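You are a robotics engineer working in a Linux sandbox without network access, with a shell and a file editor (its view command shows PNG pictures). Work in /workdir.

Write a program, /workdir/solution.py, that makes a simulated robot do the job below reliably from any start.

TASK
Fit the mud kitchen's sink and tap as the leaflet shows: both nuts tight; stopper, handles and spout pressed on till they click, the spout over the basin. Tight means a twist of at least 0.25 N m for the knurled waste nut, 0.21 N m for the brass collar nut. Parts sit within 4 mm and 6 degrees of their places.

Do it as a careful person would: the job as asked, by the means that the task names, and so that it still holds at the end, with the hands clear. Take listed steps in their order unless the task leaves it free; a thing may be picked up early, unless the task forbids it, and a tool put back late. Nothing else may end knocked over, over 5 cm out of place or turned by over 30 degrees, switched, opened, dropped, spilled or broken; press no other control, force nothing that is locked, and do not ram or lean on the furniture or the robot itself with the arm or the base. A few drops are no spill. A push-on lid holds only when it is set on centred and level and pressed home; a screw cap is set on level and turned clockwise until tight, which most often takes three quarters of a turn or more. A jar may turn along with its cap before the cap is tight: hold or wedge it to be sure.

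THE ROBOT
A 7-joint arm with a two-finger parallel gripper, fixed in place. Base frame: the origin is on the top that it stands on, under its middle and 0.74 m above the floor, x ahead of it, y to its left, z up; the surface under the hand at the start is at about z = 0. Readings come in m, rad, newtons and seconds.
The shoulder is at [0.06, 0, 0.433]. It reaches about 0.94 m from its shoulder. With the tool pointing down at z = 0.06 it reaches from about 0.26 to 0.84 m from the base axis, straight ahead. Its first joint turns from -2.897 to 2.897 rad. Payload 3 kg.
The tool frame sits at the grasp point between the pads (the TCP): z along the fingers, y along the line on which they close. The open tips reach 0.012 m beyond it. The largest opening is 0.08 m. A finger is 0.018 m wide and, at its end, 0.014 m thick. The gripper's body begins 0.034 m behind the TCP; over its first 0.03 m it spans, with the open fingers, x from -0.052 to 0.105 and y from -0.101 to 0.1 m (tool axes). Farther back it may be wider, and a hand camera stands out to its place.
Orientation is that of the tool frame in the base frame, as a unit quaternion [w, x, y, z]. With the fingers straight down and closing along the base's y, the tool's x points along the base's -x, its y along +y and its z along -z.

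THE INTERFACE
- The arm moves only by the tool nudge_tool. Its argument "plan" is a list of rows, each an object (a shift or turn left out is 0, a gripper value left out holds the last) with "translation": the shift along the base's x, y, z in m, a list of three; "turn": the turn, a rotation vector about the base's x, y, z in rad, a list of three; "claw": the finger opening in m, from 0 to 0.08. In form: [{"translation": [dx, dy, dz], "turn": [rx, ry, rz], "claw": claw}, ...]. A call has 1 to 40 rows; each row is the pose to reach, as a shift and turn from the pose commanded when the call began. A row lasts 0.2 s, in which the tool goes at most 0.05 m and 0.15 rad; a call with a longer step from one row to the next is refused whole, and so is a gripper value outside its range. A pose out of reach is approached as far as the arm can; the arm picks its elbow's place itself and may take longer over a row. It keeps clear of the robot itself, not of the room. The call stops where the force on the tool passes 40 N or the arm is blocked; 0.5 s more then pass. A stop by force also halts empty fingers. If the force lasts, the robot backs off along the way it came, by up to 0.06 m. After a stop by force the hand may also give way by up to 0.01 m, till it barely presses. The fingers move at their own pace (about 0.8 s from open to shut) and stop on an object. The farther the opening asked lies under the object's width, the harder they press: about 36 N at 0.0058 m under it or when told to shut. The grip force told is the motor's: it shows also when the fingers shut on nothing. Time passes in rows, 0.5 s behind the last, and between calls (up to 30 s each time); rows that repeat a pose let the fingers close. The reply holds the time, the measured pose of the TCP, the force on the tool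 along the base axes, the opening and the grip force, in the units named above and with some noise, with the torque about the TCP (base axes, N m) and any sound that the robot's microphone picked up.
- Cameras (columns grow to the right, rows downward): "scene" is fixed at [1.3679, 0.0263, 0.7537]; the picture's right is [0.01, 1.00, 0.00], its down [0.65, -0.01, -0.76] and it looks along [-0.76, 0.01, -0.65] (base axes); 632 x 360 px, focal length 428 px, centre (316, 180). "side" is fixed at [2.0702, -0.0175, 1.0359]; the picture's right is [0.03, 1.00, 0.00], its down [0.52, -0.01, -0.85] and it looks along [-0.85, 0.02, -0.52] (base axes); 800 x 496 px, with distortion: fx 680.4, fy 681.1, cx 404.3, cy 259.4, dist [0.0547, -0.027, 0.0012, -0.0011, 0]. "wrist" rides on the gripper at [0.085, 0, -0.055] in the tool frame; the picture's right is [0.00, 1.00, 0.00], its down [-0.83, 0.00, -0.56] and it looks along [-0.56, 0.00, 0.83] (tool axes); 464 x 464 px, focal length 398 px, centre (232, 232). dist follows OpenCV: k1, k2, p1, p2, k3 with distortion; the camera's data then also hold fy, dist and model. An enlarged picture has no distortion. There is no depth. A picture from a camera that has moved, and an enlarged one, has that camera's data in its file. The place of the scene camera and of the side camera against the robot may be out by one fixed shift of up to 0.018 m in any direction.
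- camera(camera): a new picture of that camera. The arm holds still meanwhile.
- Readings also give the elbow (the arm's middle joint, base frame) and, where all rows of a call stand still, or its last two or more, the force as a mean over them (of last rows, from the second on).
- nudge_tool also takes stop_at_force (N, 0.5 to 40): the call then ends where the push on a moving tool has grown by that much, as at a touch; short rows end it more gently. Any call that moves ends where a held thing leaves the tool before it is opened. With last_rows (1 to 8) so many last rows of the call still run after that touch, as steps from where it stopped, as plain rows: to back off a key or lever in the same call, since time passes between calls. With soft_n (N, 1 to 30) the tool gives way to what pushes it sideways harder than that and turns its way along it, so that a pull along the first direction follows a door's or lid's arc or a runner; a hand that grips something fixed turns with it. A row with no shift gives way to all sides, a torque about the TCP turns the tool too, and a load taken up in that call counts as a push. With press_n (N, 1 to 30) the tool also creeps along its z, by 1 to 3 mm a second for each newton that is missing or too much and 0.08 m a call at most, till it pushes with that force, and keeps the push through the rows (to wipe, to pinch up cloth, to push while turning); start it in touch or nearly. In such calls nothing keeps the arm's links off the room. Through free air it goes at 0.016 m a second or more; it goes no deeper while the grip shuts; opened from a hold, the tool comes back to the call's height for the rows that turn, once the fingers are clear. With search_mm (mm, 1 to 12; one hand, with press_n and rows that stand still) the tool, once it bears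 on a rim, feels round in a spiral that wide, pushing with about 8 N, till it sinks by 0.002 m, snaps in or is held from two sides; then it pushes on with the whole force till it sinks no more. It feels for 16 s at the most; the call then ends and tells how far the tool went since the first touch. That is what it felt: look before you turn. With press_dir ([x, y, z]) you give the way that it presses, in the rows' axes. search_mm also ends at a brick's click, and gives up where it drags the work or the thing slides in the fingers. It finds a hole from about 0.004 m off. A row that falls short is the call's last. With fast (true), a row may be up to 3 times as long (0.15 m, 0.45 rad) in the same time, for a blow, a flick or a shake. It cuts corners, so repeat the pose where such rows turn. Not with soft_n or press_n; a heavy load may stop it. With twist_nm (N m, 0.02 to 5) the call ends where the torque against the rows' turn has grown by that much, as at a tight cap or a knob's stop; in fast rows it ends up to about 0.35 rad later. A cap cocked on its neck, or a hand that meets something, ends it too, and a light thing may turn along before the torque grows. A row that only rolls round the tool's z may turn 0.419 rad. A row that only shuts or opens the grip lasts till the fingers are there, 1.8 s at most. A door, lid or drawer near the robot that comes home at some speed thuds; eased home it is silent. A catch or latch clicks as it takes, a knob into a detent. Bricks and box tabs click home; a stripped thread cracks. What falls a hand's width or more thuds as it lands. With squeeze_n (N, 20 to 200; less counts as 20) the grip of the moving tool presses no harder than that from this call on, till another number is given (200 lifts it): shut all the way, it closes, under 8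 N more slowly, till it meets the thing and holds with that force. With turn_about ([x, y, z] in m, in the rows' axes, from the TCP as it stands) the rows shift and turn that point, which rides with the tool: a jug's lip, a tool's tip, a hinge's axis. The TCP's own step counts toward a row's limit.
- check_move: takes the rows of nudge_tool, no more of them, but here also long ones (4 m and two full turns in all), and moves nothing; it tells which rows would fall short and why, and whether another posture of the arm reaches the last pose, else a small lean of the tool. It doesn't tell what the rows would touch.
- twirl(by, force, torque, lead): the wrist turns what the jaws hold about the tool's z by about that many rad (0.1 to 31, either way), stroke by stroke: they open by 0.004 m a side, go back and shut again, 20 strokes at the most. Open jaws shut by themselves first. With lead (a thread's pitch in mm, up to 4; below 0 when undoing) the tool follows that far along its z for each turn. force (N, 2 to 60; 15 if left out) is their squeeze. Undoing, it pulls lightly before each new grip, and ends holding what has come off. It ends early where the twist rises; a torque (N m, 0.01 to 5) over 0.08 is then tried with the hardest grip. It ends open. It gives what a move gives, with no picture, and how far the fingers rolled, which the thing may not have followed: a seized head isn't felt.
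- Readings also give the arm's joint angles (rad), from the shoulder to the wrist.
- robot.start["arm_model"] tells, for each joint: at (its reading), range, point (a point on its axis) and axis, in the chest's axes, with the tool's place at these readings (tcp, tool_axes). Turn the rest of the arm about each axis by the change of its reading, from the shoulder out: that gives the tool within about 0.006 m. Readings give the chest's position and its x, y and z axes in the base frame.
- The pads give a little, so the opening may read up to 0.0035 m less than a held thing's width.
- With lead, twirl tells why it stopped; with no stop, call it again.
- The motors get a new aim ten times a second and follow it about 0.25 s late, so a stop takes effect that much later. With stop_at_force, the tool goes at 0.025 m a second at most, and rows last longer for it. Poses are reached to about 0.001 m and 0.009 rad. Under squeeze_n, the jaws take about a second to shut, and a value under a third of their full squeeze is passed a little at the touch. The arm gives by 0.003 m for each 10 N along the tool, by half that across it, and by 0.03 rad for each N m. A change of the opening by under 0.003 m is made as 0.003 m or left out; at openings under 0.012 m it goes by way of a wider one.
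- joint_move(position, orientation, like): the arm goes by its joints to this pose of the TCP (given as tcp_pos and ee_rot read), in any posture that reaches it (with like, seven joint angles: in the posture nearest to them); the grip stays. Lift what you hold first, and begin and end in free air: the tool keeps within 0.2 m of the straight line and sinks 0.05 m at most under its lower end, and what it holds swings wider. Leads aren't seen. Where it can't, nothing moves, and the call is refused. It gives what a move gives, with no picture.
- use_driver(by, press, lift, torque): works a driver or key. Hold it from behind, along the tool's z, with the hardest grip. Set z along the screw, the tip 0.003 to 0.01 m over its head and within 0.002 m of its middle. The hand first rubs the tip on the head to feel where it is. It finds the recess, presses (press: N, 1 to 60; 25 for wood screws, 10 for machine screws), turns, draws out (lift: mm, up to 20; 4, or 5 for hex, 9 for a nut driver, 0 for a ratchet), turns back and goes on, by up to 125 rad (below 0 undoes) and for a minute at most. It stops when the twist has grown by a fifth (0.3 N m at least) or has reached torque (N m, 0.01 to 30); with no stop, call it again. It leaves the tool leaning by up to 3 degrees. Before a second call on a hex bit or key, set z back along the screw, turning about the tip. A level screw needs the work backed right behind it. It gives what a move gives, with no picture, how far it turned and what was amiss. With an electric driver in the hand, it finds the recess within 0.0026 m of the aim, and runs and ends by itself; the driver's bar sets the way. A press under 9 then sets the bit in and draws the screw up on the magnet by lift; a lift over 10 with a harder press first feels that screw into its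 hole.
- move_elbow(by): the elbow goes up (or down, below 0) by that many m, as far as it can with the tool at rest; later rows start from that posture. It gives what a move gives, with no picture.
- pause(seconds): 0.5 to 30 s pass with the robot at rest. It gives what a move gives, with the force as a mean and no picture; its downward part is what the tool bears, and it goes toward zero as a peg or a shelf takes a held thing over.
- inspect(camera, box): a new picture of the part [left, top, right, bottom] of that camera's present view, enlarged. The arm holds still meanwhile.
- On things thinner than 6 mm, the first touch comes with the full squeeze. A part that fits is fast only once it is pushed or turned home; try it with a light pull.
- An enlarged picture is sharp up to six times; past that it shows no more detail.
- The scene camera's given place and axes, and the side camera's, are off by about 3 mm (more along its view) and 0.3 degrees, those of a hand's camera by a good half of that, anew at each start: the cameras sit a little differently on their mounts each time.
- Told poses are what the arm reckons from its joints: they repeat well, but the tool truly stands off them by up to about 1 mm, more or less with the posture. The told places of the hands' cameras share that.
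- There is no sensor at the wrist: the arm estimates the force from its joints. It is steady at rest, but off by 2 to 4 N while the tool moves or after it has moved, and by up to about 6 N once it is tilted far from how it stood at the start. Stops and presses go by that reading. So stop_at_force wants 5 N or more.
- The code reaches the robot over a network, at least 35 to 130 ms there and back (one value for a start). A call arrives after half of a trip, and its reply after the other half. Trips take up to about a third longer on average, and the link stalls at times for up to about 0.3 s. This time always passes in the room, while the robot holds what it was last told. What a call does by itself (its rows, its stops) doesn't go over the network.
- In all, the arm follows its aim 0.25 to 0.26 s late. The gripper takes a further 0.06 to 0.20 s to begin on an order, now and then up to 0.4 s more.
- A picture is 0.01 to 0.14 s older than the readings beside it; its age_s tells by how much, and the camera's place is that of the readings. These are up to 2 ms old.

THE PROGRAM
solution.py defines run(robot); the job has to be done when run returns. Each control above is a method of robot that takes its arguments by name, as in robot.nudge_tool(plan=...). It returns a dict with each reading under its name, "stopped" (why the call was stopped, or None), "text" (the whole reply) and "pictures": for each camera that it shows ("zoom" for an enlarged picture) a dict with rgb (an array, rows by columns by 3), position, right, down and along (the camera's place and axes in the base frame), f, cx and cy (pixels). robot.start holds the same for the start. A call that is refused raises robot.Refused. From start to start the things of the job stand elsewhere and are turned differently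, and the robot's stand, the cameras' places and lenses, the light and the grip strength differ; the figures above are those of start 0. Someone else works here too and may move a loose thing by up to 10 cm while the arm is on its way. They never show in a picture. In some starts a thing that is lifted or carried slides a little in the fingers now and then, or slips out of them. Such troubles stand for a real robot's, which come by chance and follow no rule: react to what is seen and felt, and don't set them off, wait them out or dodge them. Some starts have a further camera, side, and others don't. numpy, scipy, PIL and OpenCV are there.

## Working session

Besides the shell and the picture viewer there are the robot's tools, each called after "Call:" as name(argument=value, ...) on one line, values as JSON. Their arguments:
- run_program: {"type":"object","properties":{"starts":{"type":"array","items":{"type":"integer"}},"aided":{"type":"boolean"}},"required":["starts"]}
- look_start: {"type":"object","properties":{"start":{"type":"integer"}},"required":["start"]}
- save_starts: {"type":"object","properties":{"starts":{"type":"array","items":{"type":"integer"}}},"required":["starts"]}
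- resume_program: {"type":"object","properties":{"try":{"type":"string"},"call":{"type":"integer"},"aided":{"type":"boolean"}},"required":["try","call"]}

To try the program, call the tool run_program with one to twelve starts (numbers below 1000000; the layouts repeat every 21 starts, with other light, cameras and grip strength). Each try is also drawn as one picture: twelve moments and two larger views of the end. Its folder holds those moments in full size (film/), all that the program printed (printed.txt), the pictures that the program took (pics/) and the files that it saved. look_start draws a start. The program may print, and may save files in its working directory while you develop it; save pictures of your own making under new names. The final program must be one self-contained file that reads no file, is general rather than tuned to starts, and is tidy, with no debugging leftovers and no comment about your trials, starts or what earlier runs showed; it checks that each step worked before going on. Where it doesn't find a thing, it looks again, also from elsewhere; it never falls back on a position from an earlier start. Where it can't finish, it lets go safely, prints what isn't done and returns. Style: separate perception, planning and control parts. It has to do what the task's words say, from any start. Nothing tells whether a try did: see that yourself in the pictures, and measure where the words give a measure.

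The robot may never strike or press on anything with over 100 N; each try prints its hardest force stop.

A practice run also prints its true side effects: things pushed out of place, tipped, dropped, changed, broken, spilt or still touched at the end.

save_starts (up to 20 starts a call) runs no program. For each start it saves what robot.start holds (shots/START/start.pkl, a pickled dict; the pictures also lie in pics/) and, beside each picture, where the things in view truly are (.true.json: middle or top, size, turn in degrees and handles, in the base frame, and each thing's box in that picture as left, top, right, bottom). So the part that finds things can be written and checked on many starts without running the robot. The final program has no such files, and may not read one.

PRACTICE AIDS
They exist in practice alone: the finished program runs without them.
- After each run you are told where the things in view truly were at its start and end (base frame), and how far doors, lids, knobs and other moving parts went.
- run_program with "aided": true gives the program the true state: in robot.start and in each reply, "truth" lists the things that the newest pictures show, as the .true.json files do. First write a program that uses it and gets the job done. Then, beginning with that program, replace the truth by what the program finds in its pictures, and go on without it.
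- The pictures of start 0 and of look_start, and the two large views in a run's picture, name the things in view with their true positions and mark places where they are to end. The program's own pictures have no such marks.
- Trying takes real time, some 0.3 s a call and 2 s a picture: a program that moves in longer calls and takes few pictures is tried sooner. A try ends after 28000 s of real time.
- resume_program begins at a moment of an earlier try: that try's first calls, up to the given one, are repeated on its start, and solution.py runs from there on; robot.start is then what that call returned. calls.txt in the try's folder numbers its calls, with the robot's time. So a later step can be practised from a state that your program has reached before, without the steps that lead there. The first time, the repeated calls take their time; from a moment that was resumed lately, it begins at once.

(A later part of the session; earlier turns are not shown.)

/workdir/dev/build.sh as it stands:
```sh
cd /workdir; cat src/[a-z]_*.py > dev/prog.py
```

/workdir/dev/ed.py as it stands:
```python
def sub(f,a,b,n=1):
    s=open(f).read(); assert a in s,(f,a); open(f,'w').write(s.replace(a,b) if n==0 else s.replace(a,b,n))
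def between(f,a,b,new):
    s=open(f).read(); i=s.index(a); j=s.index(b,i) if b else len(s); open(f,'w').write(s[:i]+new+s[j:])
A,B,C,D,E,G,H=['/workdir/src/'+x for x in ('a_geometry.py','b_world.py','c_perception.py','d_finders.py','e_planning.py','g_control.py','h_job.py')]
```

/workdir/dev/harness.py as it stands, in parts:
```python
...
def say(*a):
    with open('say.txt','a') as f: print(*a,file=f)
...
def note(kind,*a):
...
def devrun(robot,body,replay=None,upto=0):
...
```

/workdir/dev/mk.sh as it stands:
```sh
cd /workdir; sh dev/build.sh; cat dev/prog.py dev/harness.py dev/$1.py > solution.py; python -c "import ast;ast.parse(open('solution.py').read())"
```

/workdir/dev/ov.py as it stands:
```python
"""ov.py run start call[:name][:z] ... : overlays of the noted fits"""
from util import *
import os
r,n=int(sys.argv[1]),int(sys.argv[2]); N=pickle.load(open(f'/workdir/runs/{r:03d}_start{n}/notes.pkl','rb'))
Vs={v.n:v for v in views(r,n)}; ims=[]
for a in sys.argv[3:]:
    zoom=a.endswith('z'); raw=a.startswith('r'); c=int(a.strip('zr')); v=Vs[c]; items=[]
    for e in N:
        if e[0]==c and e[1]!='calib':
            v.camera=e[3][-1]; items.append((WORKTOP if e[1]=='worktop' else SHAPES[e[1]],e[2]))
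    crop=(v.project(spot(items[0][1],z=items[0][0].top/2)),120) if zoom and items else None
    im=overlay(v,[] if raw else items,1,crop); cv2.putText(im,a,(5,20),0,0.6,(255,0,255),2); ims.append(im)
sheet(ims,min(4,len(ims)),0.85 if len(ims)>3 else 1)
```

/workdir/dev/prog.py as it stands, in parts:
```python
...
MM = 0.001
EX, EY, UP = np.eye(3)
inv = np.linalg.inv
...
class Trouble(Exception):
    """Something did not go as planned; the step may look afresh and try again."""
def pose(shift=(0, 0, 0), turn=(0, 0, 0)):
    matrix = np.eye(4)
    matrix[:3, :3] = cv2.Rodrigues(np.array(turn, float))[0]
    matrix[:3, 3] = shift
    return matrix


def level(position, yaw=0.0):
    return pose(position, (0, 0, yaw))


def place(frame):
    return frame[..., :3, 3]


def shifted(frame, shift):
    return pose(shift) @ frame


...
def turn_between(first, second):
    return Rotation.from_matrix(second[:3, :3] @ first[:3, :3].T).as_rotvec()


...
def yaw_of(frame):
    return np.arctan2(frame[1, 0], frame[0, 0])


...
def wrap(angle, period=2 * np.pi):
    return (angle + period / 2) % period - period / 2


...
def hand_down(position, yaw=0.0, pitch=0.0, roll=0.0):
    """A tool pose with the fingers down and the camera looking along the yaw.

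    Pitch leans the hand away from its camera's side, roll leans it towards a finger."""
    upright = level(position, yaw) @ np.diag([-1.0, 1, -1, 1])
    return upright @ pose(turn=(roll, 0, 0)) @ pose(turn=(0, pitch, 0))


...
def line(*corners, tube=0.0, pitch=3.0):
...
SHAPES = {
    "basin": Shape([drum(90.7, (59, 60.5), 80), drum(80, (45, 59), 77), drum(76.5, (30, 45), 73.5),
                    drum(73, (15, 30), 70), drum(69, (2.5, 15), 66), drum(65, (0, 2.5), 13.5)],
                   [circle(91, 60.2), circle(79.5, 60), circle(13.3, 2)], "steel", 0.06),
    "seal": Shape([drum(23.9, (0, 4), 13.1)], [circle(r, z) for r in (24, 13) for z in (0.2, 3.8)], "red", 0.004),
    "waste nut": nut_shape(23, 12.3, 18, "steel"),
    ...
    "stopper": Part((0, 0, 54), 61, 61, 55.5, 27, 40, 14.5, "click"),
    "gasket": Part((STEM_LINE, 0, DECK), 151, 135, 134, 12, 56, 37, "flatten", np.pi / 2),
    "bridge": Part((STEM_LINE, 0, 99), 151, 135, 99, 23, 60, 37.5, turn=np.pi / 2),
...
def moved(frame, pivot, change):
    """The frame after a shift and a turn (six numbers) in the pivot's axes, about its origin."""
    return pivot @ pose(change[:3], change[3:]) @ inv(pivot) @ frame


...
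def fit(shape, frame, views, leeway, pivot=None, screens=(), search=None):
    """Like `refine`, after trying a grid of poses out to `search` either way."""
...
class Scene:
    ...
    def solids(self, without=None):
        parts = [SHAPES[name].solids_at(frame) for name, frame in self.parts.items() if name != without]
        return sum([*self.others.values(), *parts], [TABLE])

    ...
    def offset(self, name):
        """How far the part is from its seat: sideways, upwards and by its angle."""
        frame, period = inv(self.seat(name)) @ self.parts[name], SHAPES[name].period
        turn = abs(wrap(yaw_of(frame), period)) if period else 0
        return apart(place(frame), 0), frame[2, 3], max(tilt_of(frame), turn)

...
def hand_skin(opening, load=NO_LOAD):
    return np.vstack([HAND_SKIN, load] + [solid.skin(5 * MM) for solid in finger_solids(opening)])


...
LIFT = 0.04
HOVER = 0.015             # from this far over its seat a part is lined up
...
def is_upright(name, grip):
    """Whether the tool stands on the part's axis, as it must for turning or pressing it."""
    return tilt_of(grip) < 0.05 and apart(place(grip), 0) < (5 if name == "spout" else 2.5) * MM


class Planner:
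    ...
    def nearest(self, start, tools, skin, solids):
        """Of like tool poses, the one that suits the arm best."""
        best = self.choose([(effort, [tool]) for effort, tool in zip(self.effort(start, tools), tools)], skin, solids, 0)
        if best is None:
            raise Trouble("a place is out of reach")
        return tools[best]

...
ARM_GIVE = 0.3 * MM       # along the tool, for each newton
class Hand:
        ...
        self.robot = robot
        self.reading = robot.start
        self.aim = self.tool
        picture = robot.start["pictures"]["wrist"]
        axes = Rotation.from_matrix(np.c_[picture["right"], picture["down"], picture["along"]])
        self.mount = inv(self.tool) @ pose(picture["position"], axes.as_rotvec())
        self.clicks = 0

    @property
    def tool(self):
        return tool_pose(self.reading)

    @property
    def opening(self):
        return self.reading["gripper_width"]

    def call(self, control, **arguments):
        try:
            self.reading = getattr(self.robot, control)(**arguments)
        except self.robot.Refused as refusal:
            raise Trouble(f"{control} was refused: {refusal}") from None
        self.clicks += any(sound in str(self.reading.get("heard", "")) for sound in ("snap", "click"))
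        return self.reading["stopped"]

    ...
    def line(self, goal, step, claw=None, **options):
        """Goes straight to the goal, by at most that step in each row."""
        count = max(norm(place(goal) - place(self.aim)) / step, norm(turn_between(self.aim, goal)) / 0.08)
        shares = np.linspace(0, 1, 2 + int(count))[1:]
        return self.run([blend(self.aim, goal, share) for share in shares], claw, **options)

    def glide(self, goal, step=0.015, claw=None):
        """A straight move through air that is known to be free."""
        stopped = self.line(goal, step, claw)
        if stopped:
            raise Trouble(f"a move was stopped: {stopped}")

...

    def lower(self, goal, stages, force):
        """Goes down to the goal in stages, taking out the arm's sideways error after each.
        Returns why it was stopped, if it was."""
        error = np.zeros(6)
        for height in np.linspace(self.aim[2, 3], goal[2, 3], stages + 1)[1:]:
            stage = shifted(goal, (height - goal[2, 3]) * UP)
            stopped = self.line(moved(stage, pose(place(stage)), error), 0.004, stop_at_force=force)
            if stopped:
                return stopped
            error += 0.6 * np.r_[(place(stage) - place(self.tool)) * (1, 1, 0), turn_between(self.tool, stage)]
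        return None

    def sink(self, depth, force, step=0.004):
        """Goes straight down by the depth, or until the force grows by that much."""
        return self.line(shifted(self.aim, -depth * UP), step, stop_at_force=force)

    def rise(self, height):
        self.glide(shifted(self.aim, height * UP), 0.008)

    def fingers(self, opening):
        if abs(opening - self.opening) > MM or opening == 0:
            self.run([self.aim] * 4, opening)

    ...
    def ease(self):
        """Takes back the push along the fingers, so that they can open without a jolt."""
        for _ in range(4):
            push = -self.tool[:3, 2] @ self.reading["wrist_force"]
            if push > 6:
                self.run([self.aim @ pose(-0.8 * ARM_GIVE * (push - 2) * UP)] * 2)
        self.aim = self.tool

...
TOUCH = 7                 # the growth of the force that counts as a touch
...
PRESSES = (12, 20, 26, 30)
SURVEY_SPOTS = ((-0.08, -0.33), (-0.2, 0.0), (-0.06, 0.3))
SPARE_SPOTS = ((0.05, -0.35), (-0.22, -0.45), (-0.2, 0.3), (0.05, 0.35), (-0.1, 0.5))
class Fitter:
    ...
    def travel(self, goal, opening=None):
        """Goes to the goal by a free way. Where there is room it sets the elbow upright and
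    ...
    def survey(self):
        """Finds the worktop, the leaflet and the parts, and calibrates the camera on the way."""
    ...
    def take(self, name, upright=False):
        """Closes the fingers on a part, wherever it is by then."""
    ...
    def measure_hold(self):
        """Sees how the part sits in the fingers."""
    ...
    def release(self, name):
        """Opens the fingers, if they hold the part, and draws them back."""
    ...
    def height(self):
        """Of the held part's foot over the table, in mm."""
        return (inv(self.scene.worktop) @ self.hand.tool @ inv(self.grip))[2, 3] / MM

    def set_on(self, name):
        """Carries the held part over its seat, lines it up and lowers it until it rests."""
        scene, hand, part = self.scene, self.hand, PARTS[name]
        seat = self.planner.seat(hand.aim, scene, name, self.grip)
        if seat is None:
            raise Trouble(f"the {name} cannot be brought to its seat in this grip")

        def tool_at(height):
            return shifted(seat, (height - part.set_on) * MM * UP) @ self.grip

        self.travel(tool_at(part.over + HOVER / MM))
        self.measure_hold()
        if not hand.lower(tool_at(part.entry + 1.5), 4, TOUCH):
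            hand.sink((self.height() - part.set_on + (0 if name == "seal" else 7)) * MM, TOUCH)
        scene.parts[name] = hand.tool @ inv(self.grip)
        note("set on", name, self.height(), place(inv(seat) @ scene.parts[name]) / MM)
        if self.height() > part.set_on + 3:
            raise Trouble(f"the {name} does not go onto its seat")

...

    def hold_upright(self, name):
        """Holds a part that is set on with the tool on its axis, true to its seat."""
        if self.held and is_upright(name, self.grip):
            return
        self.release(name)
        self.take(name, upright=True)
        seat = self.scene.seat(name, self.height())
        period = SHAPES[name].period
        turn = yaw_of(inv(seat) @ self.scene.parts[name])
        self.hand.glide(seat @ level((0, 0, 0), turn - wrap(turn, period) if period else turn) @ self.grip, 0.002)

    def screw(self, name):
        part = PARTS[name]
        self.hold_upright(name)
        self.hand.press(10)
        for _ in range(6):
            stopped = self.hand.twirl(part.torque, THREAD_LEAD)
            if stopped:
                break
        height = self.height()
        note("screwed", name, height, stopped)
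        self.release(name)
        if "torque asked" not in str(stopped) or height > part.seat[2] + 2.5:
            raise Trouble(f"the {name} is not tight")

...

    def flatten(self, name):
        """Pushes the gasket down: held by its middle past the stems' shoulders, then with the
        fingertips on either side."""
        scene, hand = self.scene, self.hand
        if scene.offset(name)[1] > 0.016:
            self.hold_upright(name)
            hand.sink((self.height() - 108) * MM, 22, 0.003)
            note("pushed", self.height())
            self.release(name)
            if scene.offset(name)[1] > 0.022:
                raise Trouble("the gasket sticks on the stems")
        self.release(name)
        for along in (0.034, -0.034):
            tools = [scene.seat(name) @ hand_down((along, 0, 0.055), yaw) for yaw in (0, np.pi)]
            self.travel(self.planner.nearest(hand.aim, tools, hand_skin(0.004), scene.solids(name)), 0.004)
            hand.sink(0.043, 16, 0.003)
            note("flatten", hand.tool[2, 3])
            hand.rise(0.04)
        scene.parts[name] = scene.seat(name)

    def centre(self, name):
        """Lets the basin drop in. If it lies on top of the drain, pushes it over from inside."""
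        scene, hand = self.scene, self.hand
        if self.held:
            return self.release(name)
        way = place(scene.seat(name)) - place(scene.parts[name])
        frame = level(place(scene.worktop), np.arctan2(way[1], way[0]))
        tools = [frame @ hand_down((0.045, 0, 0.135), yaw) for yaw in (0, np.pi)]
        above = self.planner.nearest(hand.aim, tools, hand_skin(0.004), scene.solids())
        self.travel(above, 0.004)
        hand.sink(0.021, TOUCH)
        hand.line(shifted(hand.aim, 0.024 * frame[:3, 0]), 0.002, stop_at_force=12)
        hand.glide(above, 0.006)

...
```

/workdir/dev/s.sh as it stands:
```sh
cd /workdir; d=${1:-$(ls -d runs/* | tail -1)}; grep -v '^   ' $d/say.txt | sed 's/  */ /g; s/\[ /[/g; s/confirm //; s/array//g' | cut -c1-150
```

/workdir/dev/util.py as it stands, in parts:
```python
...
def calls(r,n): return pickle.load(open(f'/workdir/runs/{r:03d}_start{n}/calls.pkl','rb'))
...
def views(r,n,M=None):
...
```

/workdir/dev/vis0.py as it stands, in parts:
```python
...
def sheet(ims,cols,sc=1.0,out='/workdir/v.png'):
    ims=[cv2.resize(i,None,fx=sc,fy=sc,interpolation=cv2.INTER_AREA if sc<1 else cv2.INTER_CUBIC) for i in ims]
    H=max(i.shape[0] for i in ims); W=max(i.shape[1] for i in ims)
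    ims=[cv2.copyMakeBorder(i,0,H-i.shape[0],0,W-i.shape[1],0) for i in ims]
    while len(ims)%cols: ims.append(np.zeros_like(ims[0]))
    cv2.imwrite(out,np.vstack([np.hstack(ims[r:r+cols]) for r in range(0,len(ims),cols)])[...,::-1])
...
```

```bash
cd /workdir; for s in 0 6; do echo S$s; sed -n '/===== gasket/,$p' runs/035_start$s/say.txt | sed 's/  */ /g; s/\[ /[/g; s/confirm //; s/array//g; s/stopped in row/STOP/; s/the force on the tool changed by as much as was asked; the commanded.*//; s/q3.*q5 [-0-9.]*//' | cut -c1-170 | head -48; done
```

```text
S0
===== gasket
 30 nudge 9 t61 [284.7 191.4 92.2] F [2.3, 0.3, 0.9] w 0.056 
 31 joint 0 t63 [284.6 191.8 92. ] F [-0.1, 0.7, -1.6] w 0.056 
* 33 gasket sup 0.71 col 0.81 [225. 235.2 20. ] d [0.1 0.2 0. ] r [0. 0. -0.001]
 34 nudge 3 t65 [280.8 193.6 73. ] F [-0.3, -0.4, 2.7] w 0.056 
 35 nudge 8 {'stop_at_force': 10} t67 [274.9 199.2 33.5] F [0.1, 0.2, 2.5] w 0.056 
* 37 gasket sup 0.55 col 0.84 [224.3 234.8 20. ] d [0.4 0.7 0. ] r [0. 0. 0.001]
 38 nudge 4 t70 [275.1 199.1 33.7] F [0.0, 0.4, 2.5] w 0.0368 
 39 nudge 5 t72 [274.8 198.7 73.3] F [1.2, 1.4, -0.4] w 0.0  STOP 5: the held thing left the tool; the commanded pose is now the measured one
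# a move was stopped: STOP 5: the held thing left the tool; the commanded pose is now the measured one; trying again
 40 nudge 7 {'stop_at_force': 20} t74 [274.4 198.5 103.7] F [-0.2, 0.7, -0.5] w 0.0 
 41 nudge 4 t76 [274.4 198.5 103.5] F [-0.2, 0.9, -0.5] w 0.0557 
 42 nudge 33 t83 [703.6 -257.8 325.1] F [1.2, 1.9, 0.6] w 0.0797 
 43 joint 0 t85 [704. -257.4 325.4] F [1.4, 0.8, 0.6] w 0.0797 
* 45 search gasket 0.12 (([809.6, -180.8, 20. ]), 0)
 46 nudge 10 t89 [412.1 -121.6 324.8] F [2.9, -0.5, 2.3] w 0.0797 
* 48 search gasket 0.12 (([256. , -81.6, 20. ]), 93)
 49 nudge 11 t93 [327.3 201.2 324.5] F [1.7, 0.1, 1.5] w 0.0797 
 50 joint 0 t95 [327.8 200.9 324.4] F [-0.6, 0.7, 1.9] w 0.0797 
* 52 search gasket 0.77 (([227.6, 233.1, 20. ]), 144)
 53 nudge 8 t99 [276.9 196.2 92.3] F [1.0, 0.7, 1.6] w 0.0557 
* 55 gasket sup 0.70 col 0.84 [227.5 232.9 20. ] d [0. 0.2 -0. ] r [0. 0. 0.006]
 56 nudge 3 t101 [273.2 199.2 72.9] F [1.2, 0.0, 2.1] w 0.0557 
 57 nudge 9 {'stop_at_force': 10} t104 [267.3 204.2 34.1] F [-0.1, 0.6, 1.9] w 0.0557 
* 59 gasket sup 0.51 col 0.82 [227.4 232.9 20. ] d [0.1 0.1 0. ] r [0. 0. 0.006]
 60 nudge 4 t107 [267.3 203.8 34.1] F [0.1, 0.4, 2.0] w 0.0368 
 61 nudge 6 t108 [267.8 203.7 73.7] F [0.0, -1.1, -0.4] w 0.0368 
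* 63 gasket sup 0.71 col 0.91 [228.2 232.5 56.8] d [-1. -0.1 2.6] r [-0.002 -0.009 0.01 ]
 64 nudge 17 t115 [493.5 -72.3 208.6] F [0.1, 1.7, 0.0] w 0.0368 
 65 joint 0 t116 [493.3 -71.4 208.2] F [0.0, 1.0, 1.2] w 0.0368 
 66 nudge 2 t117 [493.9 -71.1 180.4] F [-0.7, 0.0, 0.3] w 0.0368 
* 68 gasket sup 0.80 col 0.83 [459.1 -37.1 160.8] d [-2.3 -0.4 5.9] r [-0.001 -0.076 0.005]
 69 nudge 2 {'stop_at_force': 7} t119 [494.1 -71.7 173.7] F [-0.1, 1.0, 1.1] w 0.0368 
 70 nudge 2 {'stop_at_force': 7} t120 [494. -72.1 166.3] F [0.3, -0.2, 2.1] w 0.0368 
 71 nudge 2 {'stop_at_force': 7} t121 [493.9 -72.3 159.1] F [-0.6, 0.2, 1.5] w 0.0368 
 72 nudge 2 {'stop_at_force': 7} t122 [493.5 -71.8 150.9] F [-0.1, 0.6, 2.4] w 0.0368 
 73 nudge 3 {'stop_at_force': 7} t123 [493.7 -71.7 146.3] F [0.2, -0.2, 1.8] w 0.0368  STOP 3: 
* 73 set on gasket 131.6223 [0.2 -0.319 -2.378]
 74 nudge 4 t125 [493.7 -71.7 147.3] F [-0.2, -0.5, 2.1] w 0.0557 
 75 nudge 5 t126 [502.3 -81.4 195.4] F [-0.3, 1.2, -0.1] w 0.0557 
 76 nudge 4 t128 [458.7 -36.7 201.9] F [1.0, -2.0, 0.6] w 0.0557 
* 78 gasket sup 0.95 col 0.83 [459.2 -36.6 129.4] d [-0.6 -0.4 -0.4] r [-0. 0.002 -0.001]
 79 nudge 3 t130 [459.1 -37. 180.9] F [0.1, -0.4, 1.9] w 0.0557 
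 80 nudge 8 {'stop_at_force': 10} t132 [459.7 -36.9 141.1] F [0.1, -1.8, 1.4] w 0.0557 
* 82 gasket sup 0.80 col 0.81 [458.9 -36.4 129.7] d [0.4 0.1 0.4] r [-0.001 0. -0. ]
 83 nudge 4 t135 [459.6 -36.9 141. ] F [0.2, -1.9, 1.5] w 0.0371 
 84 nudge 1 t136 [459.7 -36.9 141. ] F [-0.2, 2.1, 0.8] w 0.0371 
 85 nudge 8 {'stop_at_force': 22} t138 [460.7 -37.1 130.6] F [1.7, 0.1, 2.4] w 0.0371  STOP 8: 
S6
===== gasket
 36 nudge 10 t68 [307.9 -128.9 102.9] F [1.5, 1.6, 2.1] w 0.0559 
 37 joint 0 t69 [307.4 -127.8 102.2] F [1.0, 1.4, 0.2] w 0.0559 
 38 nudge 2 t70 [281.2 -115.9 92.1] F [1.2, 0.4, 1.9] w 0.0559 
* 40 gasket sup 0.84 col 0.86 [291.6 -55.8 20. ] d [-0.3 -0.2 0. ] r [0. 0. 0.008]
 41 nudge 2 t72 [282.3 -112.9 72.7] F [0.6, 1.6, 1.1] w 0.0559 
 42 nudge 9 {'stop_at_force': 10} t75 [284.5 -105.2 33.7] F [1.4, 0.2, 1.3] w 0.0559 
* 44 gasket sup 0.71 col 0.89 [291.6 -55.6 20. ] d [0.1 0. 0. ] r [0. 0. 0.003]
 45 nudge 4 t78 [284.5 -105.3 33.8] F [1.3, 0.2, 1.2] w 0.037 
 46 nudge 6 t79 [283.9 -105.5 73.7] F [0.6, 1.3, -1.0] w 0.037 
* 48 gasket sup 0.70 col 0.89 [291. -56.1 58.8] d [-0.3 -0. 0.8] r [0.001 -0.008 -0.003]
 49 nudge 17 t86 [297.6 -399.3 208.7] F [2.4, 2.2, 1.5] w 0.037 
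 50 joint 0 t87 [297. -400.3 208.6] F [1.0, 1.6, 1.3] w 0.037 
 51 nudge 2 t88 [297.3 -400.2 180.2] F [1.2, 1.8, 0.8] w 0.037 
* 53 gasket sup 0.70 col 0.82 [297.5 -350.1 166.4] d [-0.3 0.1 0.8] r [-0.001 -0.008 -0. ]
 54 nudge 2 {'stop_at_force': 7} t90 [297.4 -400.4 173.2] F [1.5, 0.5, 1.5] w 0.037 
 55 nudge 2 {'stop_at_force': 7} t92 [297.5 -399.7 164.7] F [1.0, 0.3, 1.8] w 0.037 
 56 nudge 2 {'stop_at_force': 7} t92 [298. -400.5 158.3] F [1.1, 0.1, 1.7] w 0.037 
 57 nudge 2 {'stop_at_force': 7} t93 [297.9 -400.4 150.3] F [1.0, 2.5, 1.1] w 0.037 
 58 nudge 3 {'stop_at_force': 7} t95 [297.8 -400.7 144.5] F [0.3, 0.1, -0.2] w 0.0366  STOP 3: 
* 58 set on gasket 130.3526 [-0.418 -0.05 -3.647]
 59 nudge 4 t96 [297.8 -400.7 145.4] F [0.4, 0.6, 0.9] w 0.0559 
 60 nudge 6 t98 [297.8 -410.9 194.8] F [1.4, 1.9, 0.5] w 0.0559 
 61 nudge 3 t99 [297.5 -350.7 201.7] F [2.0, 1.5, -0.3] w 0.0559 
* 63 gasket sup 0.89 col 0.68 [297.8 -351.1 131.4] d [-0.6 -0.2 0.9] r [-0.024 -0.035 -0.003]
 64 nudge 2 t102 [295.7 -352.8 182.9] F [2.0, 1.4, 0.9] w 0.0559 
 65 nudge 8 {'stop_at_force': 10} t104 [297.4 -351.3 142.6] F [1.6, 0.3, 0.8] w 0.0559 
* 67 gasket sup 0.69 col 0.77 [297.7 -350.8 131.9] d [0.3 0.1 0.5] r [-0.001 -0.006 0.001]
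 68 nudge 4 t107 [297.4 -351.3 142.8] F [1.5, 0.2, 0.7] w 0.0374 
 69 nudge 1 t108 [297.2 -350.1 142.9] F [0.8, -1.7, 0.0] w 0.0374 
 70 nudge 8 {'stop_at_force': 22} t110 [298.4 -350.2 122.2] F [0.9, 2.5, 9.6] w 0.0374 
* 70 pushed 111.1437
 71 nudge 2 t111 [298.4 -350.2 122.1] F [1.5, 1.4, 6.3] w 0.0374 
 72 nudge 2 t112 [298.4 -350.2 122.1] F [2.8, 0.2, 4.1] w 0.0374 
 73 nudge 4 t113 [297.9 -349.6 120.8] F [0.4, 0.9, 1.6] w 0.0562 
 74 nudge 6 t115 [297.1 -348.9 170.9] F [1.2, 1.4, 0.5] w 0.0562 
 75 nudge 5 t117 [297.8 -316.2 149.7] F [-0.3, 1.6, 1.7] w 0.0033 
 76 nudge 15 {'stop_at_force': 16} t120 [297.1 -315.9 123. ] F [-0.3, 2.6, 1.1] w 0.0033  STOP 13: the force on the tool passed its limit at 68 N (the readings are from a
* 76 flatten 0.123
 77 nudge 6 t120 [297.5 -316.5 122. ] F [1.9, 1.1, 1.5] w 0.0033  STOP 1: the force on the tool passed its limit at 43 N (the readings are from after the stop); the comma
# a move was stopped: STOP 1: the force on the tool passed its limit at 43 N (the readings are from after the stop); the commanded pose is now the measured one; trying ag
 78 nudge 7 {'stop_at_force': 20} t121 [297.1 -316.2 121.8] F [2.0, 0.6, 1.6] w 0.0033  STOP 1: the force on the tool passed its limit at 40 N (the readings are from afte
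 79 nudge 9 t124 [298.7 -350.3 183.3] F [2.2, 2.2, -1.1] w 0.0562 
* 81 gasket sup 0.64 col 0.77 [297.8 -353.6 114. ] d [-3.4 0.7 2.8] r [-0.027 0.077 0.014]
 82 nudge 2 t126 [296.5 -349.4 166.2] F [2.4, 1.9, 1.4] w 0.0562 
 83 nudge 8 {'stop_at_force': 10} t128 [297.6 -352.7 126.2] F [1.3, 1.8, 2.2] w 0.0562 
* 85 gasket sup 0.71 col 0.80 [298.7 -356.9 109.5] d [-3. -0.7 -4.8] r [-0.036 0.101 -0.008]
 86 nudge 2 t130 [297.5 -355.2 120.7] F [0.8, 0.3, 1.1] w 0.0562 
```

```bash
cd /workdir; for s in 0 6; do echo S$s; sed -n '/===== gasket/,$p' runs/035_start$s/say.txt | sed 's/  */ /g; s/\[ /[/g; s/confirm //; s/array//g; s/stopped in row/STOP/; s/the force on the tool changed by as much as was asked; the commanded.*//; s/q3.*q5 [-0-9.]*//' | cut -c1-150 | tail -n +49 | grep -v File; done; cd dev; python ov.py 35 0 r78 r82 r92 r96 ; cp ../v.png ../v0.png; python ov.py 35 6 r63 r81 r85 r97
```

```text
S0
* 85 pushed 121.2099
 86 nudge 4 t140 [460. -37.1 130.4] F [0.1, 0.7, 1.1] w 0.056 
 87 nudge 6 t142 [459.5 -37.2 180.4] F [-0.4, 0.1, -1.8] w 0.056 
# the gasket sticks on the stems; trying again
 88 nudge 6 {'stop_at_force': 20} t143 [458.6 -37.8 210.6] F [0.5, -0.6, -0.1] w 0.056 
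 89 nudge 1 t144 [459.2 -36.4 197. ] F [-0.4, -0.2, 2.0] w 0.056 
 90 nudge 1 t145 [460.4 -36.5 191.1] F [0.3, 0.7, 1.0] w 0.056 
* 92 gasket sup 0.92 col 0.82 [460.3 -36.7 119.5] d [-0.3 -0.4 0.2] r [-0.001 0.002 0. ]
 93 nudge 2 t147 [460.1 -36.6 170.7] F [-0.6, -0.1, 2.0] w 0.056 
 94 nudge 9 {'stop_at_force': 10} t149 [460.4 -36.3 131.1] F [0.5, 0.5, 1.2] w 0.056 
* 96 gasket sup 0.81 col 0.83 [460.1 -36.5 119.7] d [0.2 0.1 0.1] r [0.001 -0.003 -0. ]
 97 nudge 4 t152 [460.2 -36.3 131.1] F [0.4, 0.5, 1.3] w 0.0371 
 98 nudge 1 t153 [459.5 -36.3 130.9] F [5.7, 0.8, 1.7] w 0.0371 
 99 nudge 5 {'stop_at_force': 22} t155 [459.3 -36.5 130. ] F [3.7, 0.8, 1.8] w 0.0371  STOP 5: 
* 99 pushed 120.4359
 100 nudge 4 t156 [458.6 -36.4 130.2] F [1.4, 0.7, 1.6] w 0.056 
 101 nudge 6 t158 [458.3 -36.4 180.3] F [-0.2, 0.1, -0.9] w 0.056 
# the gasket sticks on the stems; trying again
 102 nudge 7 {'stop_at_force': 20} t160 [457.8 -36.3 210.4] F [0.5, -0.1, -1.0] w 0.056 
Traceback (most recent call last):
<run_path>.Trouble: the gasket could not be fitted

real time 137
S6
 87 nudge 4 t132 [297.6 -355.2 120.6] F [-0.1, 1.3, 2.8] w 0.037 
 88 nudge 3 t133 [298.1 -355.9 122.1] F [2.8, -12.7, 0.1] w 0.0374 
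 89 nudge 1 {'stop_at_force': 22} t134 [298.1 -355.8 122.2] F [1.0, -8.4, 7.1] w 0.0374 
* 89 pushed 110.8035
 90 nudge 2 t135 [298.1 -355.8 122.2] F [1.7, -9.7, 3.7] w 0.0374 
 91 nudge 4 t137 [297. -350.8 119.6] F [1.2, 1.3, 0.1] w 0.0562 
 92 nudge 5 t138 [296.4 -349.7 169. ] F [1.6, 1.2, -0.9] w 0.0562 
 93 nudge 5 t140 [297.9 -315.8 149.3] F [0.6, 1.3, 0.7] w 0.0037 
 94 nudge 15 {'stop_at_force': 16} t143 [297.7 -316.2 121.9] F [0.7, 0.2, 1.7] w 0.0037  STOP 13: 
* 94 flatten 0.1219
 95 nudge 5 t145 [297.3 -315.9 161.6] F [1.7, 0.9, -1.9] w 0.0037 
 96 nudge 5 t146 [298. -385.1 204.9] F [1.4, 0.7, 1.9] w 0.0037 
 97 nudge 4 t148 [297.7 -384. 149. ] F [1.3, 1.0, 2.9] w 0.0037 
 98 nudge 15 {'stop_at_force': 16} t150 [298. -384.5 134.8] F [0.8, 0.1, -0.2] w 0.0037  STOP 9: 
* 98 flatten 0.1348
 99 nudge 6 t152 [297.7 -384.1 174.7] F [2.3, -0.4, -0.5] w 0.0037 
 100 nudge 6 t154 [327. -274.3 305.7] F [1.1, 0.6, 0.3] w 0.0799 
* 102 gasket sup 0.77 col 0.82 [298.1 -347.9 108.7] d [2.2 -0.6 -5.5] r [0.03 0.031 -0.031]
* 102 inspect gasket [0.002 0.015 0.043]
# the gasket is not home; trying again
 103 nudge 6 {'stop_at_force': 20} t157 [327.1 -274.6 335.5] F [0.0, 0.8, 0.0] w 0.0799 
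 104 nudge 4 t158 [314.3 -313.3 202.7] F [1.3, 2.1, 0.1] w 0.0052 
 105 nudge 5 t160 [298.1 -316.3 149.5] F [1.9, 1.4, 2.2] w 0.0052 
 106 nudge 4 t161 [298.3 -316.2 149.7] F [1.9, 1.5, 2.1] w 0.0052 
 107 nudge 15 {'stop_at_force': 16} t164 [298.5 -316.1 121.8] F [0.6, 1.9, 2.5] w 0.0052  STOP 13: 
* 107 flatten 0.1218
 108 nudge 5 t166 [298.2 -316.1 161.6] F [1.2, 1.2, -0.2] w 0.0052 
 109 nudge 5 t168 [297.3 -384.7 205. ] F [3.6, 0.5, 0.4] w 0.0052 
 110 joint 0 t169 [298.1 -384.7 204.8] F [2.2, 2.2, 0.5] w 0.0052 
 111 nudge 4 t170 [297.2 -384.2 148.9] F [1.2, -0.2, 1.4] w 0.0052 
 112 nudge 4 t172 [297.2 -384.2 149.1] F [1.2, -0.4, 1.5] w 0.0052 
 113 nudge 15 {'stop_at_force': 16} t174 [297.3 -384.2 134.8] F [0.8, 1.4, 2.1] w 0.0052  STOP 8: 
* 113 flatten 0.1348
 114 nudge 6 t176 [297.5 -383.9 174.3] F [2.2, 0.9, -0.5] w 0.0052 
 115 nudge 6 t177 [327.4 -274.5 306.6] F [0.9, 1.0, 2.0] w 0.0799 
* 117 gasket sup 0.80 col 0.82 [297.7 -349.3 106.4] d [0.8 -0.2 -7.7] r [0.029 0.041 -0.031]
* 117 inspect gasket [0.001 0.012 0.051]
# the gasket is not home; trying again
 118 nudge 6 {'stop_at_force': 20} t180 [327.5 -275.1 336.8] F [1.9, 1.5, 0.3] w 0.0799 
Traceback (most recent call last):
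<run_path>.Trouble: the gasket could not be fitted

real time 149Traceback (most recent call last):
  File "/workdir/dev/ov.py", line 7, in <module>
    zoom=a.endswith('z'); raw=a.startswith('r'); c=int(a.strip('zr')); v=Vs[c]; items=[]
                                                                         ~~^^^
KeyError: 97
```

```bash
cd /workdir/dev; python - <<'E'
from util import *
a={v.n:v for v in views(35,0)}; b={v.n:v for v in views(35,6)}
sheet([a[78].rgb,a[82].rgb,a[92].rgb,a[96].rgb,b[63].rgb,b[81].rgb,b[85].rgb,b[102].rgb],4,1)
E
```

```text
(no output)
```

View /workdir/v.png

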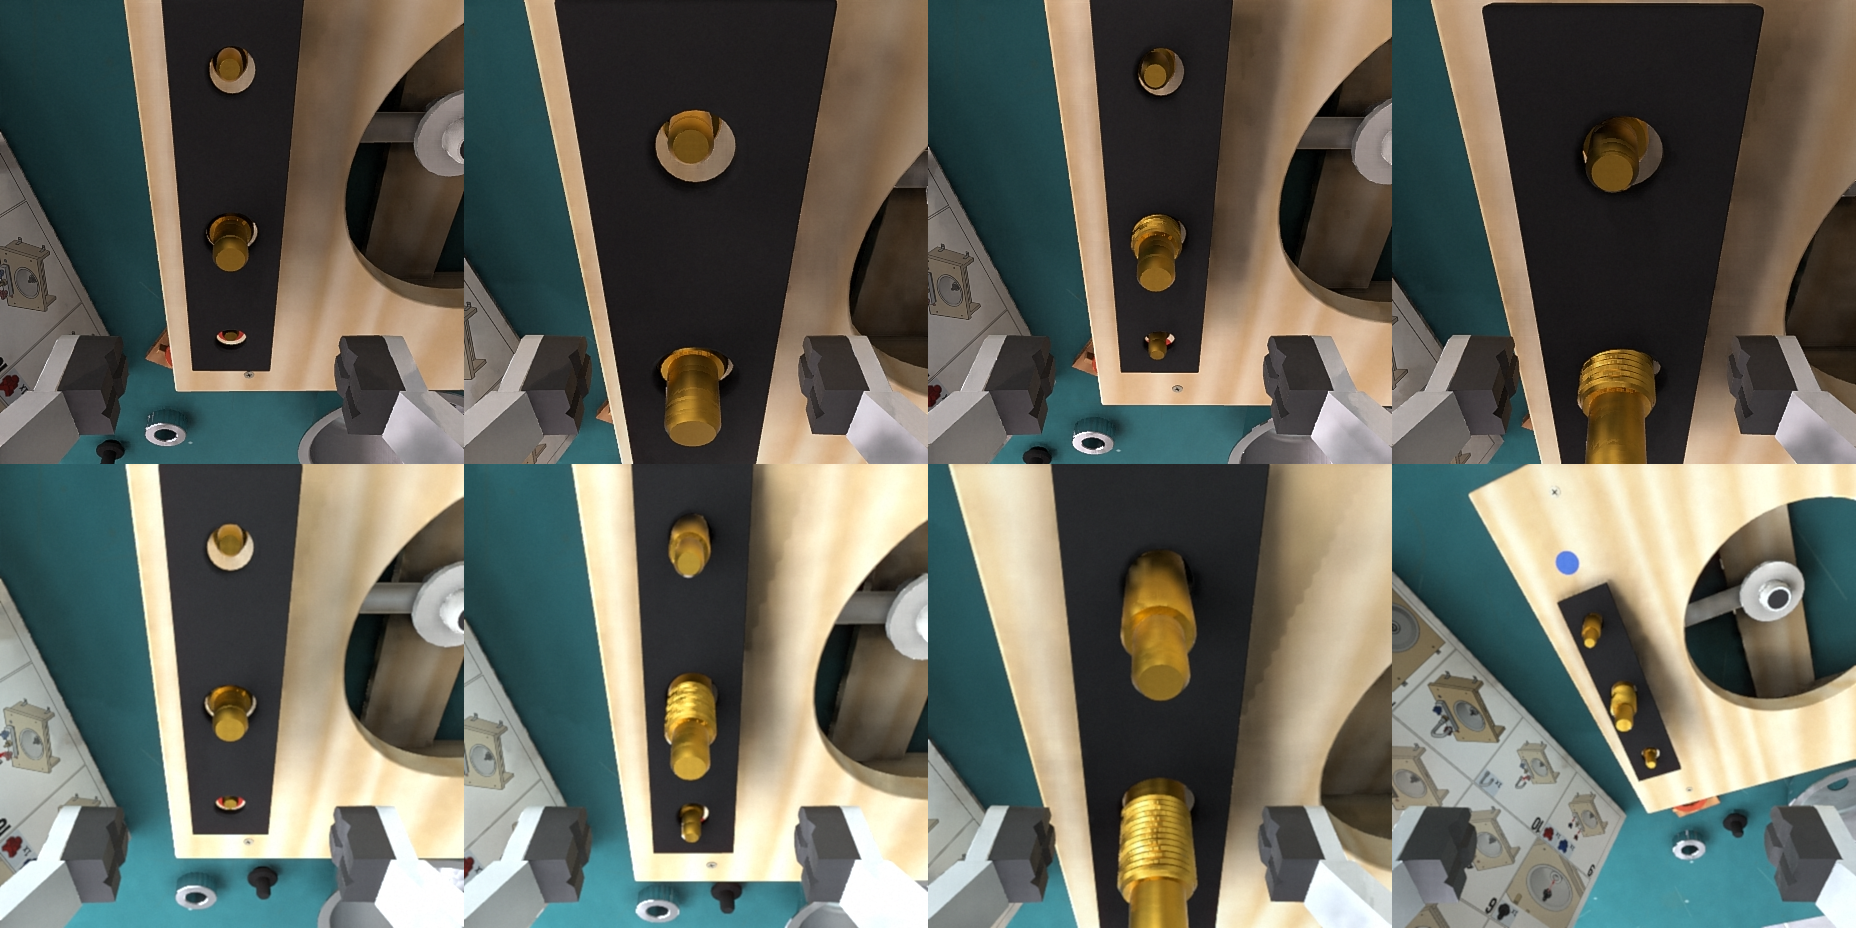

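```bash
cd /workdir/dev; cat > e3.py <<'E'
def tr(tap,name):
    r=tap.r.camera(camera='wrist')
    for t in (r.get('truth') or {}).get('things',[]) if isinstance(r.get('truth'),dict) else r.get('truth') or []:
        if name in t['name']: say('TRUE',t['centre'],t['yaw'],t['tilt'],t['foot_top_z'])
def body(tap):
    f=Fitter(tap); f.survey(); h=f.hand; sc=f.scene; name='gasket'
    f.take(name); h.rise(LIFT); f.measure_hold(); f.set_on(name); f.release(name); f.take(name,upright=True)
    tr(tap,'gasket')
    seat=sc.seat(name,f.height()); turn=yaw_of(inv(seat)@sc.parts[name]); seat=seat@level((0,0,0),turn-wrap(turn,np.pi))
    h.aim=h.tool; err=np.zeros(6); z0=f.height()
    for z in [z0,z0]+list(np.arange(z0-1.5,106,-1.5)):
        st=shifted(seat,(z-z0)*MM*UP)@f.grip
        s=h.run([moved(st,pose(place(st)),err)]*3)
        e=np.r_[(place(st)-place(h.tool))*(1,1,0),turn_between(h.tool,st)]
        say('Z %.1f'%z,'%.1f'%f.height(),'e',np.round(e[:2]*1e3,1),np.round(e[3:],3),'F',h.reading['wrist_force'],'M',h.reading['moment'],s)
        err+=0.6*e
        if s: break
    tr(tap,'gasket'); f.release(name); tr(tap,'gasket')
def run(robot): devrun(robot,body,'/workdir/runs/035_start6/calls.pkl',68)
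E
sh mk.sh e3
```

```text
(no output)
```

Call:
resume_program(try="035_start6", call=68, aided=true)

```text
start 6: the program ran to its end; ended at 149 s after 25 calls; force stops 0; side effects: none; picture: runs/036_start6/film.png
truly, at the start (base frame, m): small steel basin middle [0.474, -0.654, 0.031], turned 86.0 degrees; red waste seal middle [0.289, -0.59, 0.018], turned 98.0 degrees; black tap gasket middle [0.292, -0.055, 0.023], turned 82.0 degrees; chrome tap bridge middle [0.396, 0.01, 0.01], turned 95.0 degrees; knurled waste nut middle [0.259, -0.696, 0.009], turned 88.0 degrees; black sink stopper middle [0.333, -0.673, 0.015], turned 124.0 degrees; brass collar nut middle [0.517, -0.129, 0.007], turned 101.0 degrees; red tap handle middle [0.483, -0.052, 0.013], turned 47.0 degrees; blue tap handle middle [0.524, 0.028, 0.013], turned 120.0 degrees; swan neck spout middle [0.252, 0.01, 0.069], turned -8.0 degrees; leaflet middle [0.065, -0.417, 0.133], turned 100.0 degrees; ribbed seal rest middle [0.289, -0.59, 0.008], turned 98.0 degrees
truly, at the end (base frame, m): small steel basin middle [0.474, -0.654, 0.031], turned 86.0 degrees; red waste seal middle [0.289, -0.59, 0.018], turned 98.0 degrees; black tap gasket middle [0.298, -0.349, 0.114], turned 90.0 degrees; chrome tap bridge middle [0.396, 0.01, 0.01], turned 95.0 degrees; knurled waste nut middle [0.259, -0.696, 0.009], turned 88.0 degrees; black sink stopper middle [0.333, -0.673, 0.015], turned 124.0 degrees; brass collar nut middle [0.517, -0.129, 0.007], turned 101.0 degrees; red tap handle middle [0.483, -0.052, 0.013], turned 47.0 degrees; blue tap handle middle [0.524, 0.028, 0.013], turned 120.0 degrees; swan neck spout middle [0.252, 0.01, 0.069], turned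 -8.0 degrees; leaflet middle [0.065, -0.417, 0.133], turned 100.0 degrees; ribbed seal rest middle [0.289, -0.59, 0.008], turned 98.0 degrees; tap parts board middle [0.274, -0.032, 0.015], turned 82.0 degrees
```

```bash
cd /workdir; d=$(ls -d runs/* | tail -1); grep -E '^(Z|TRUE|#|Trace|  File|.*Error)' $d/say.txt | sed 's/  */ /g' | cut -c1-150
```

```text
TRUE [0.298, -0.35, 0.135] 90.0 2 [0.13, 0.141]
Z 131.8 131.7 e [0.1 0.2] [-0.003 -0.001 -0. ] F [1.4, 1.4, 1.1] M [-0.17, 0.09, 0.11] None
Z 131.8 131.7 e [0.1 0.2] [-0.003 -0.001 -0. ] F [1.2, 1.9, 1.2] M [-0.14, 0.1, 0.1] None
Z 130.3 131.7 e [0.1 0.2] [-0.003 -0.001 -0. ] F [1.1, 2.3, 3.7] M [-0.16, 0.09, 0.1] None
Z 128.8 131.3 e [-0.1 0.4] [-0.003 0.001 -0. ] F [0.3, 3.5, 6.6] M [-0.18, 0.1, 0.09] None
Z 127.3 130.3 e [-0.8 0.4] [ 0.012 0.001 -0. ] F [0.2, 2.3, 8.7] M [-0.23, 0.05, 0.02] None
Z 125.8 129.5 e [-0.5 0.6] [0.003 0.004 0.001] F [2.7, 0.4, 8.0] M [-0.26, -0.01, 0.0] None
Z 124.3 127.9 e [-0.7 0.1] [0.003 0.001 0.001] F [0.5, -0.5, 8.1] M [-0.18, -0.09, 0.05] None
Z 122.8 126.4 e [-0.5 0.1] [ 0. -0.001 0.001] F [1.8, 0.7, 8.7] M [-0.14, -0.09, 0.08] None
Z 121.3 125.1 e [-0.2 0.3] [ 0. -0.001 -0. ] F [2.2, 0.1, 10.1] M [-0.1, 0.02, 0.07] None
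Z 119.8 123.0 e [ 0.4 -0.3] [ 0. -0.001 -0. ] F [2.7, 1.6, 9.8] M [-0.28, 0.03, 0.05] None
Z 118.3 121.2 e [ 0.5 -0.1] [-0.001 -0.003 -0. ] F [2.6, 1.3, 9.3] M [-0.27, -0.03, 0.07] None
Z 116.8 120.5 e [ 0.1 -0.3] [-0.001 -0.003 0.001] F [0.2, 0.5, 9.3] M [-0.21, 0.0, 0.08] None
Z 115.3 119.1 e [0.3 0.3] [-0.003 0.007 0.001] F [2.3, 2.3, 9.6] M [-0.28, 0.11, 0.08] None
Z 113.8 117.5 e [0.1 0.2] [-0.001 0.006 0.003] F [2.0, 0.9, 9.8] M [-0.31, 0.13, 0.03] None
Z 112.3 116.6 e [-0.2 0. ] [ 0.005 -0.003 -0.006] F [0.1, -0.2, 9.9] M [-0.25, -0.01, 0.08] None
Z 110.8 114.4 e [-0.6 0.3] [-0.004 0. 0.003] F [2.4, -0.4, 10.3] M [-0.23, -0.03, 0.0] None
Z 109.3 113.3 e [0. 0.4] [-0.004 0. 0.003] F [1.0, 0.1, 10.8] M [-0.25, -0.03, 0.02] None
Z 107.8 112.7 e [0. 0.2] [ 0. 0.001 -0.003] F [1.3, -1.0, 11.3] M [-0.11, 0.13, 0.02] None
Z 106.3 110.5 e [-0.2 0.4] [ 0. -0.001 -0.003] F [1.5, -1.0, 11.3] M [-0.12, 0.16, -0.01] None
TRUE [0.298, -0.349, 0.114] 90.0 1 [0.111, 0.118]
TRUE [0.298, -0.349, 0.114] 90.0 1 [0.111, 0.118]
```

```bash
cd /workdir/dev; python - <<'E'
from ed import *
between(G,'    def lower(self','    def sink(','''    def lower(self, goal, step, force):
        """Goes down step by step until the tool is at the goal, taking out the arm's sideways
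        error on the way. Returns False if it meets that force first."""
        for _ in range(40):
            way = place(goal) - place(self.tool)
            if way[2] > -0.7 * MM:
                return True
            change = np.r_[0.6 * way[:2], max(way[2], -step), 0.6 * turn_between(self.tool, goal)]
            if self.line(moved(self.aim, pose(place(self.aim)), change), 0.004, stop_at_force=force):
                return False
            if self.push > force + 2:
                return False
        return False

''')
sub(G,'''    def call(self''','''    @property
    def push(self):
        """The force that the tool bears on with, along the fingers."""
        return -self.tool[:3, 2] @ self.reading["wrist_force"]

    def call(self''')
sub(G,'''            push = -self.tool[:3, 2] @ self.reading["wrist_force"]
            if push > 6:
                self.run([self.aim @ pose(-0.8 * ARM_GIVE * (push - 2) * UP)] * 2)''','''            if self.push > 6:
                self.run([self.aim @ pose(-0.8 * ARM_GIVE * (self.push - 2) * UP)] * 2)''')
sub(H,'''        if not hand.lower(tool_at(part.entry + 1.5), 4, TOUCH):''','''        if hand.lower(tool_at(part.entry + 1.5), ((part.over - part.entry) * MM + HOVER) / 4.4, TOUCH):''')
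sub(B,'151, 135, 134, 12, 56, 37, "flatten"','151, 135, 132, 6, 56, 37, "flatten"')
between(H,'    def hold_upright(','    def screw(','''    def hold_upright(self, name):
        """Holds a part that is set on with the tool on its axis."""
        if not (self.held and is_upright(name, self.grip)):
            self.release(name)
            self.take(name, upright=True)
            self.hand.aim = self.hand.tool
            self.hand.glide(self.true_to_seat(name, self.height()), 0.002)

    def true_to_seat(self, name, height):
        """The tool's pose that has the held part on the axis of its seat, at that height."""
        seat, period = self.scene.seat(name, height), SHAPES[name].period
        turn = yaw_of(inv(seat) @ self.hand.tool @ inv(self.grip))
        return seat @ level((0, 0, 0), turn - wrap(turn, period) if period else turn) @ self.grip

''')
between(H,'    def flatten(','    def centre(','''    def flatten(self, name):
        """The gasket is a tight fit. It is guided past the stems' shoulders by its middle and
        then pushed down with the fingertips: astride the post, and last on either side of it."""
        scene, hand = self.scene, self.hand
        if self.held or scene.offset(name)[1] > 0.022:
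            self.hold_upright(name)
            hand.lower(self.true_to_seat(name, 114), 0.002, TIGHT_FIT)
            note("pushed", self.height())
            self.measure_hold()
            if scene.offset(name)[1] > 0.024 or scene.offset(name)[2] > 0.08:
                raise Trouble("the gasket sticks on the stems")
            self.release(name)
        for along, yaw, opening, height in GASKET_PUSHES:
            tools = [scene.seat(name, 150) @ hand_down((along, 0, 0), yaw + turn) for turn in (0, np.pi)]
            above = self.planner.nearest(hand.aim, tools, hand_skin(opening), scene.solids(name))
            self.travel(above, opening)
            hand.lower(shifted(above, (height - 150) * MM * UP), 0.004, TIGHT_FIT if along == 0 else 20)
            note("flatten", hand.tool[2, 3], hand.push)
            hand.glide(above, 0.01)
        scene.parts[name] = scene.seat(name)

''')
sub(H,'''SURVEY_SPOTS =''','''TIGHT_FIT = 28            # the most that the gasket is pushed with
GASKET_PUSHES = ((0, np.pi / 2, 0.034, 118.5), (0.032, 0, 0.004, 110), (-0.032, 0, 0.004, 110))
SURVEY_SPOTS =''')
E
sh mk.sh r2; cat > t.sh <<'E'
cd /workdir; sed -n "/===== ${2:-gasket}/,/===== ${3:-zzz}/p" runs/$1/say.txt | sed 's/  */ /g; s/\[ /[/g; s/confirm //; s/array//g; s/stopped in row/STOP/; s/the force on the tool changed by as much as was asked; the commanded.*//; s/q3.*q5 [-0-9.]*//; s/(the readings are from after.*//; s/stop_at_force/saf/; s/nudge //' | cut -c1-140 | grep -v -e File -e '~~~'
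E
```

```text
(no output)
```

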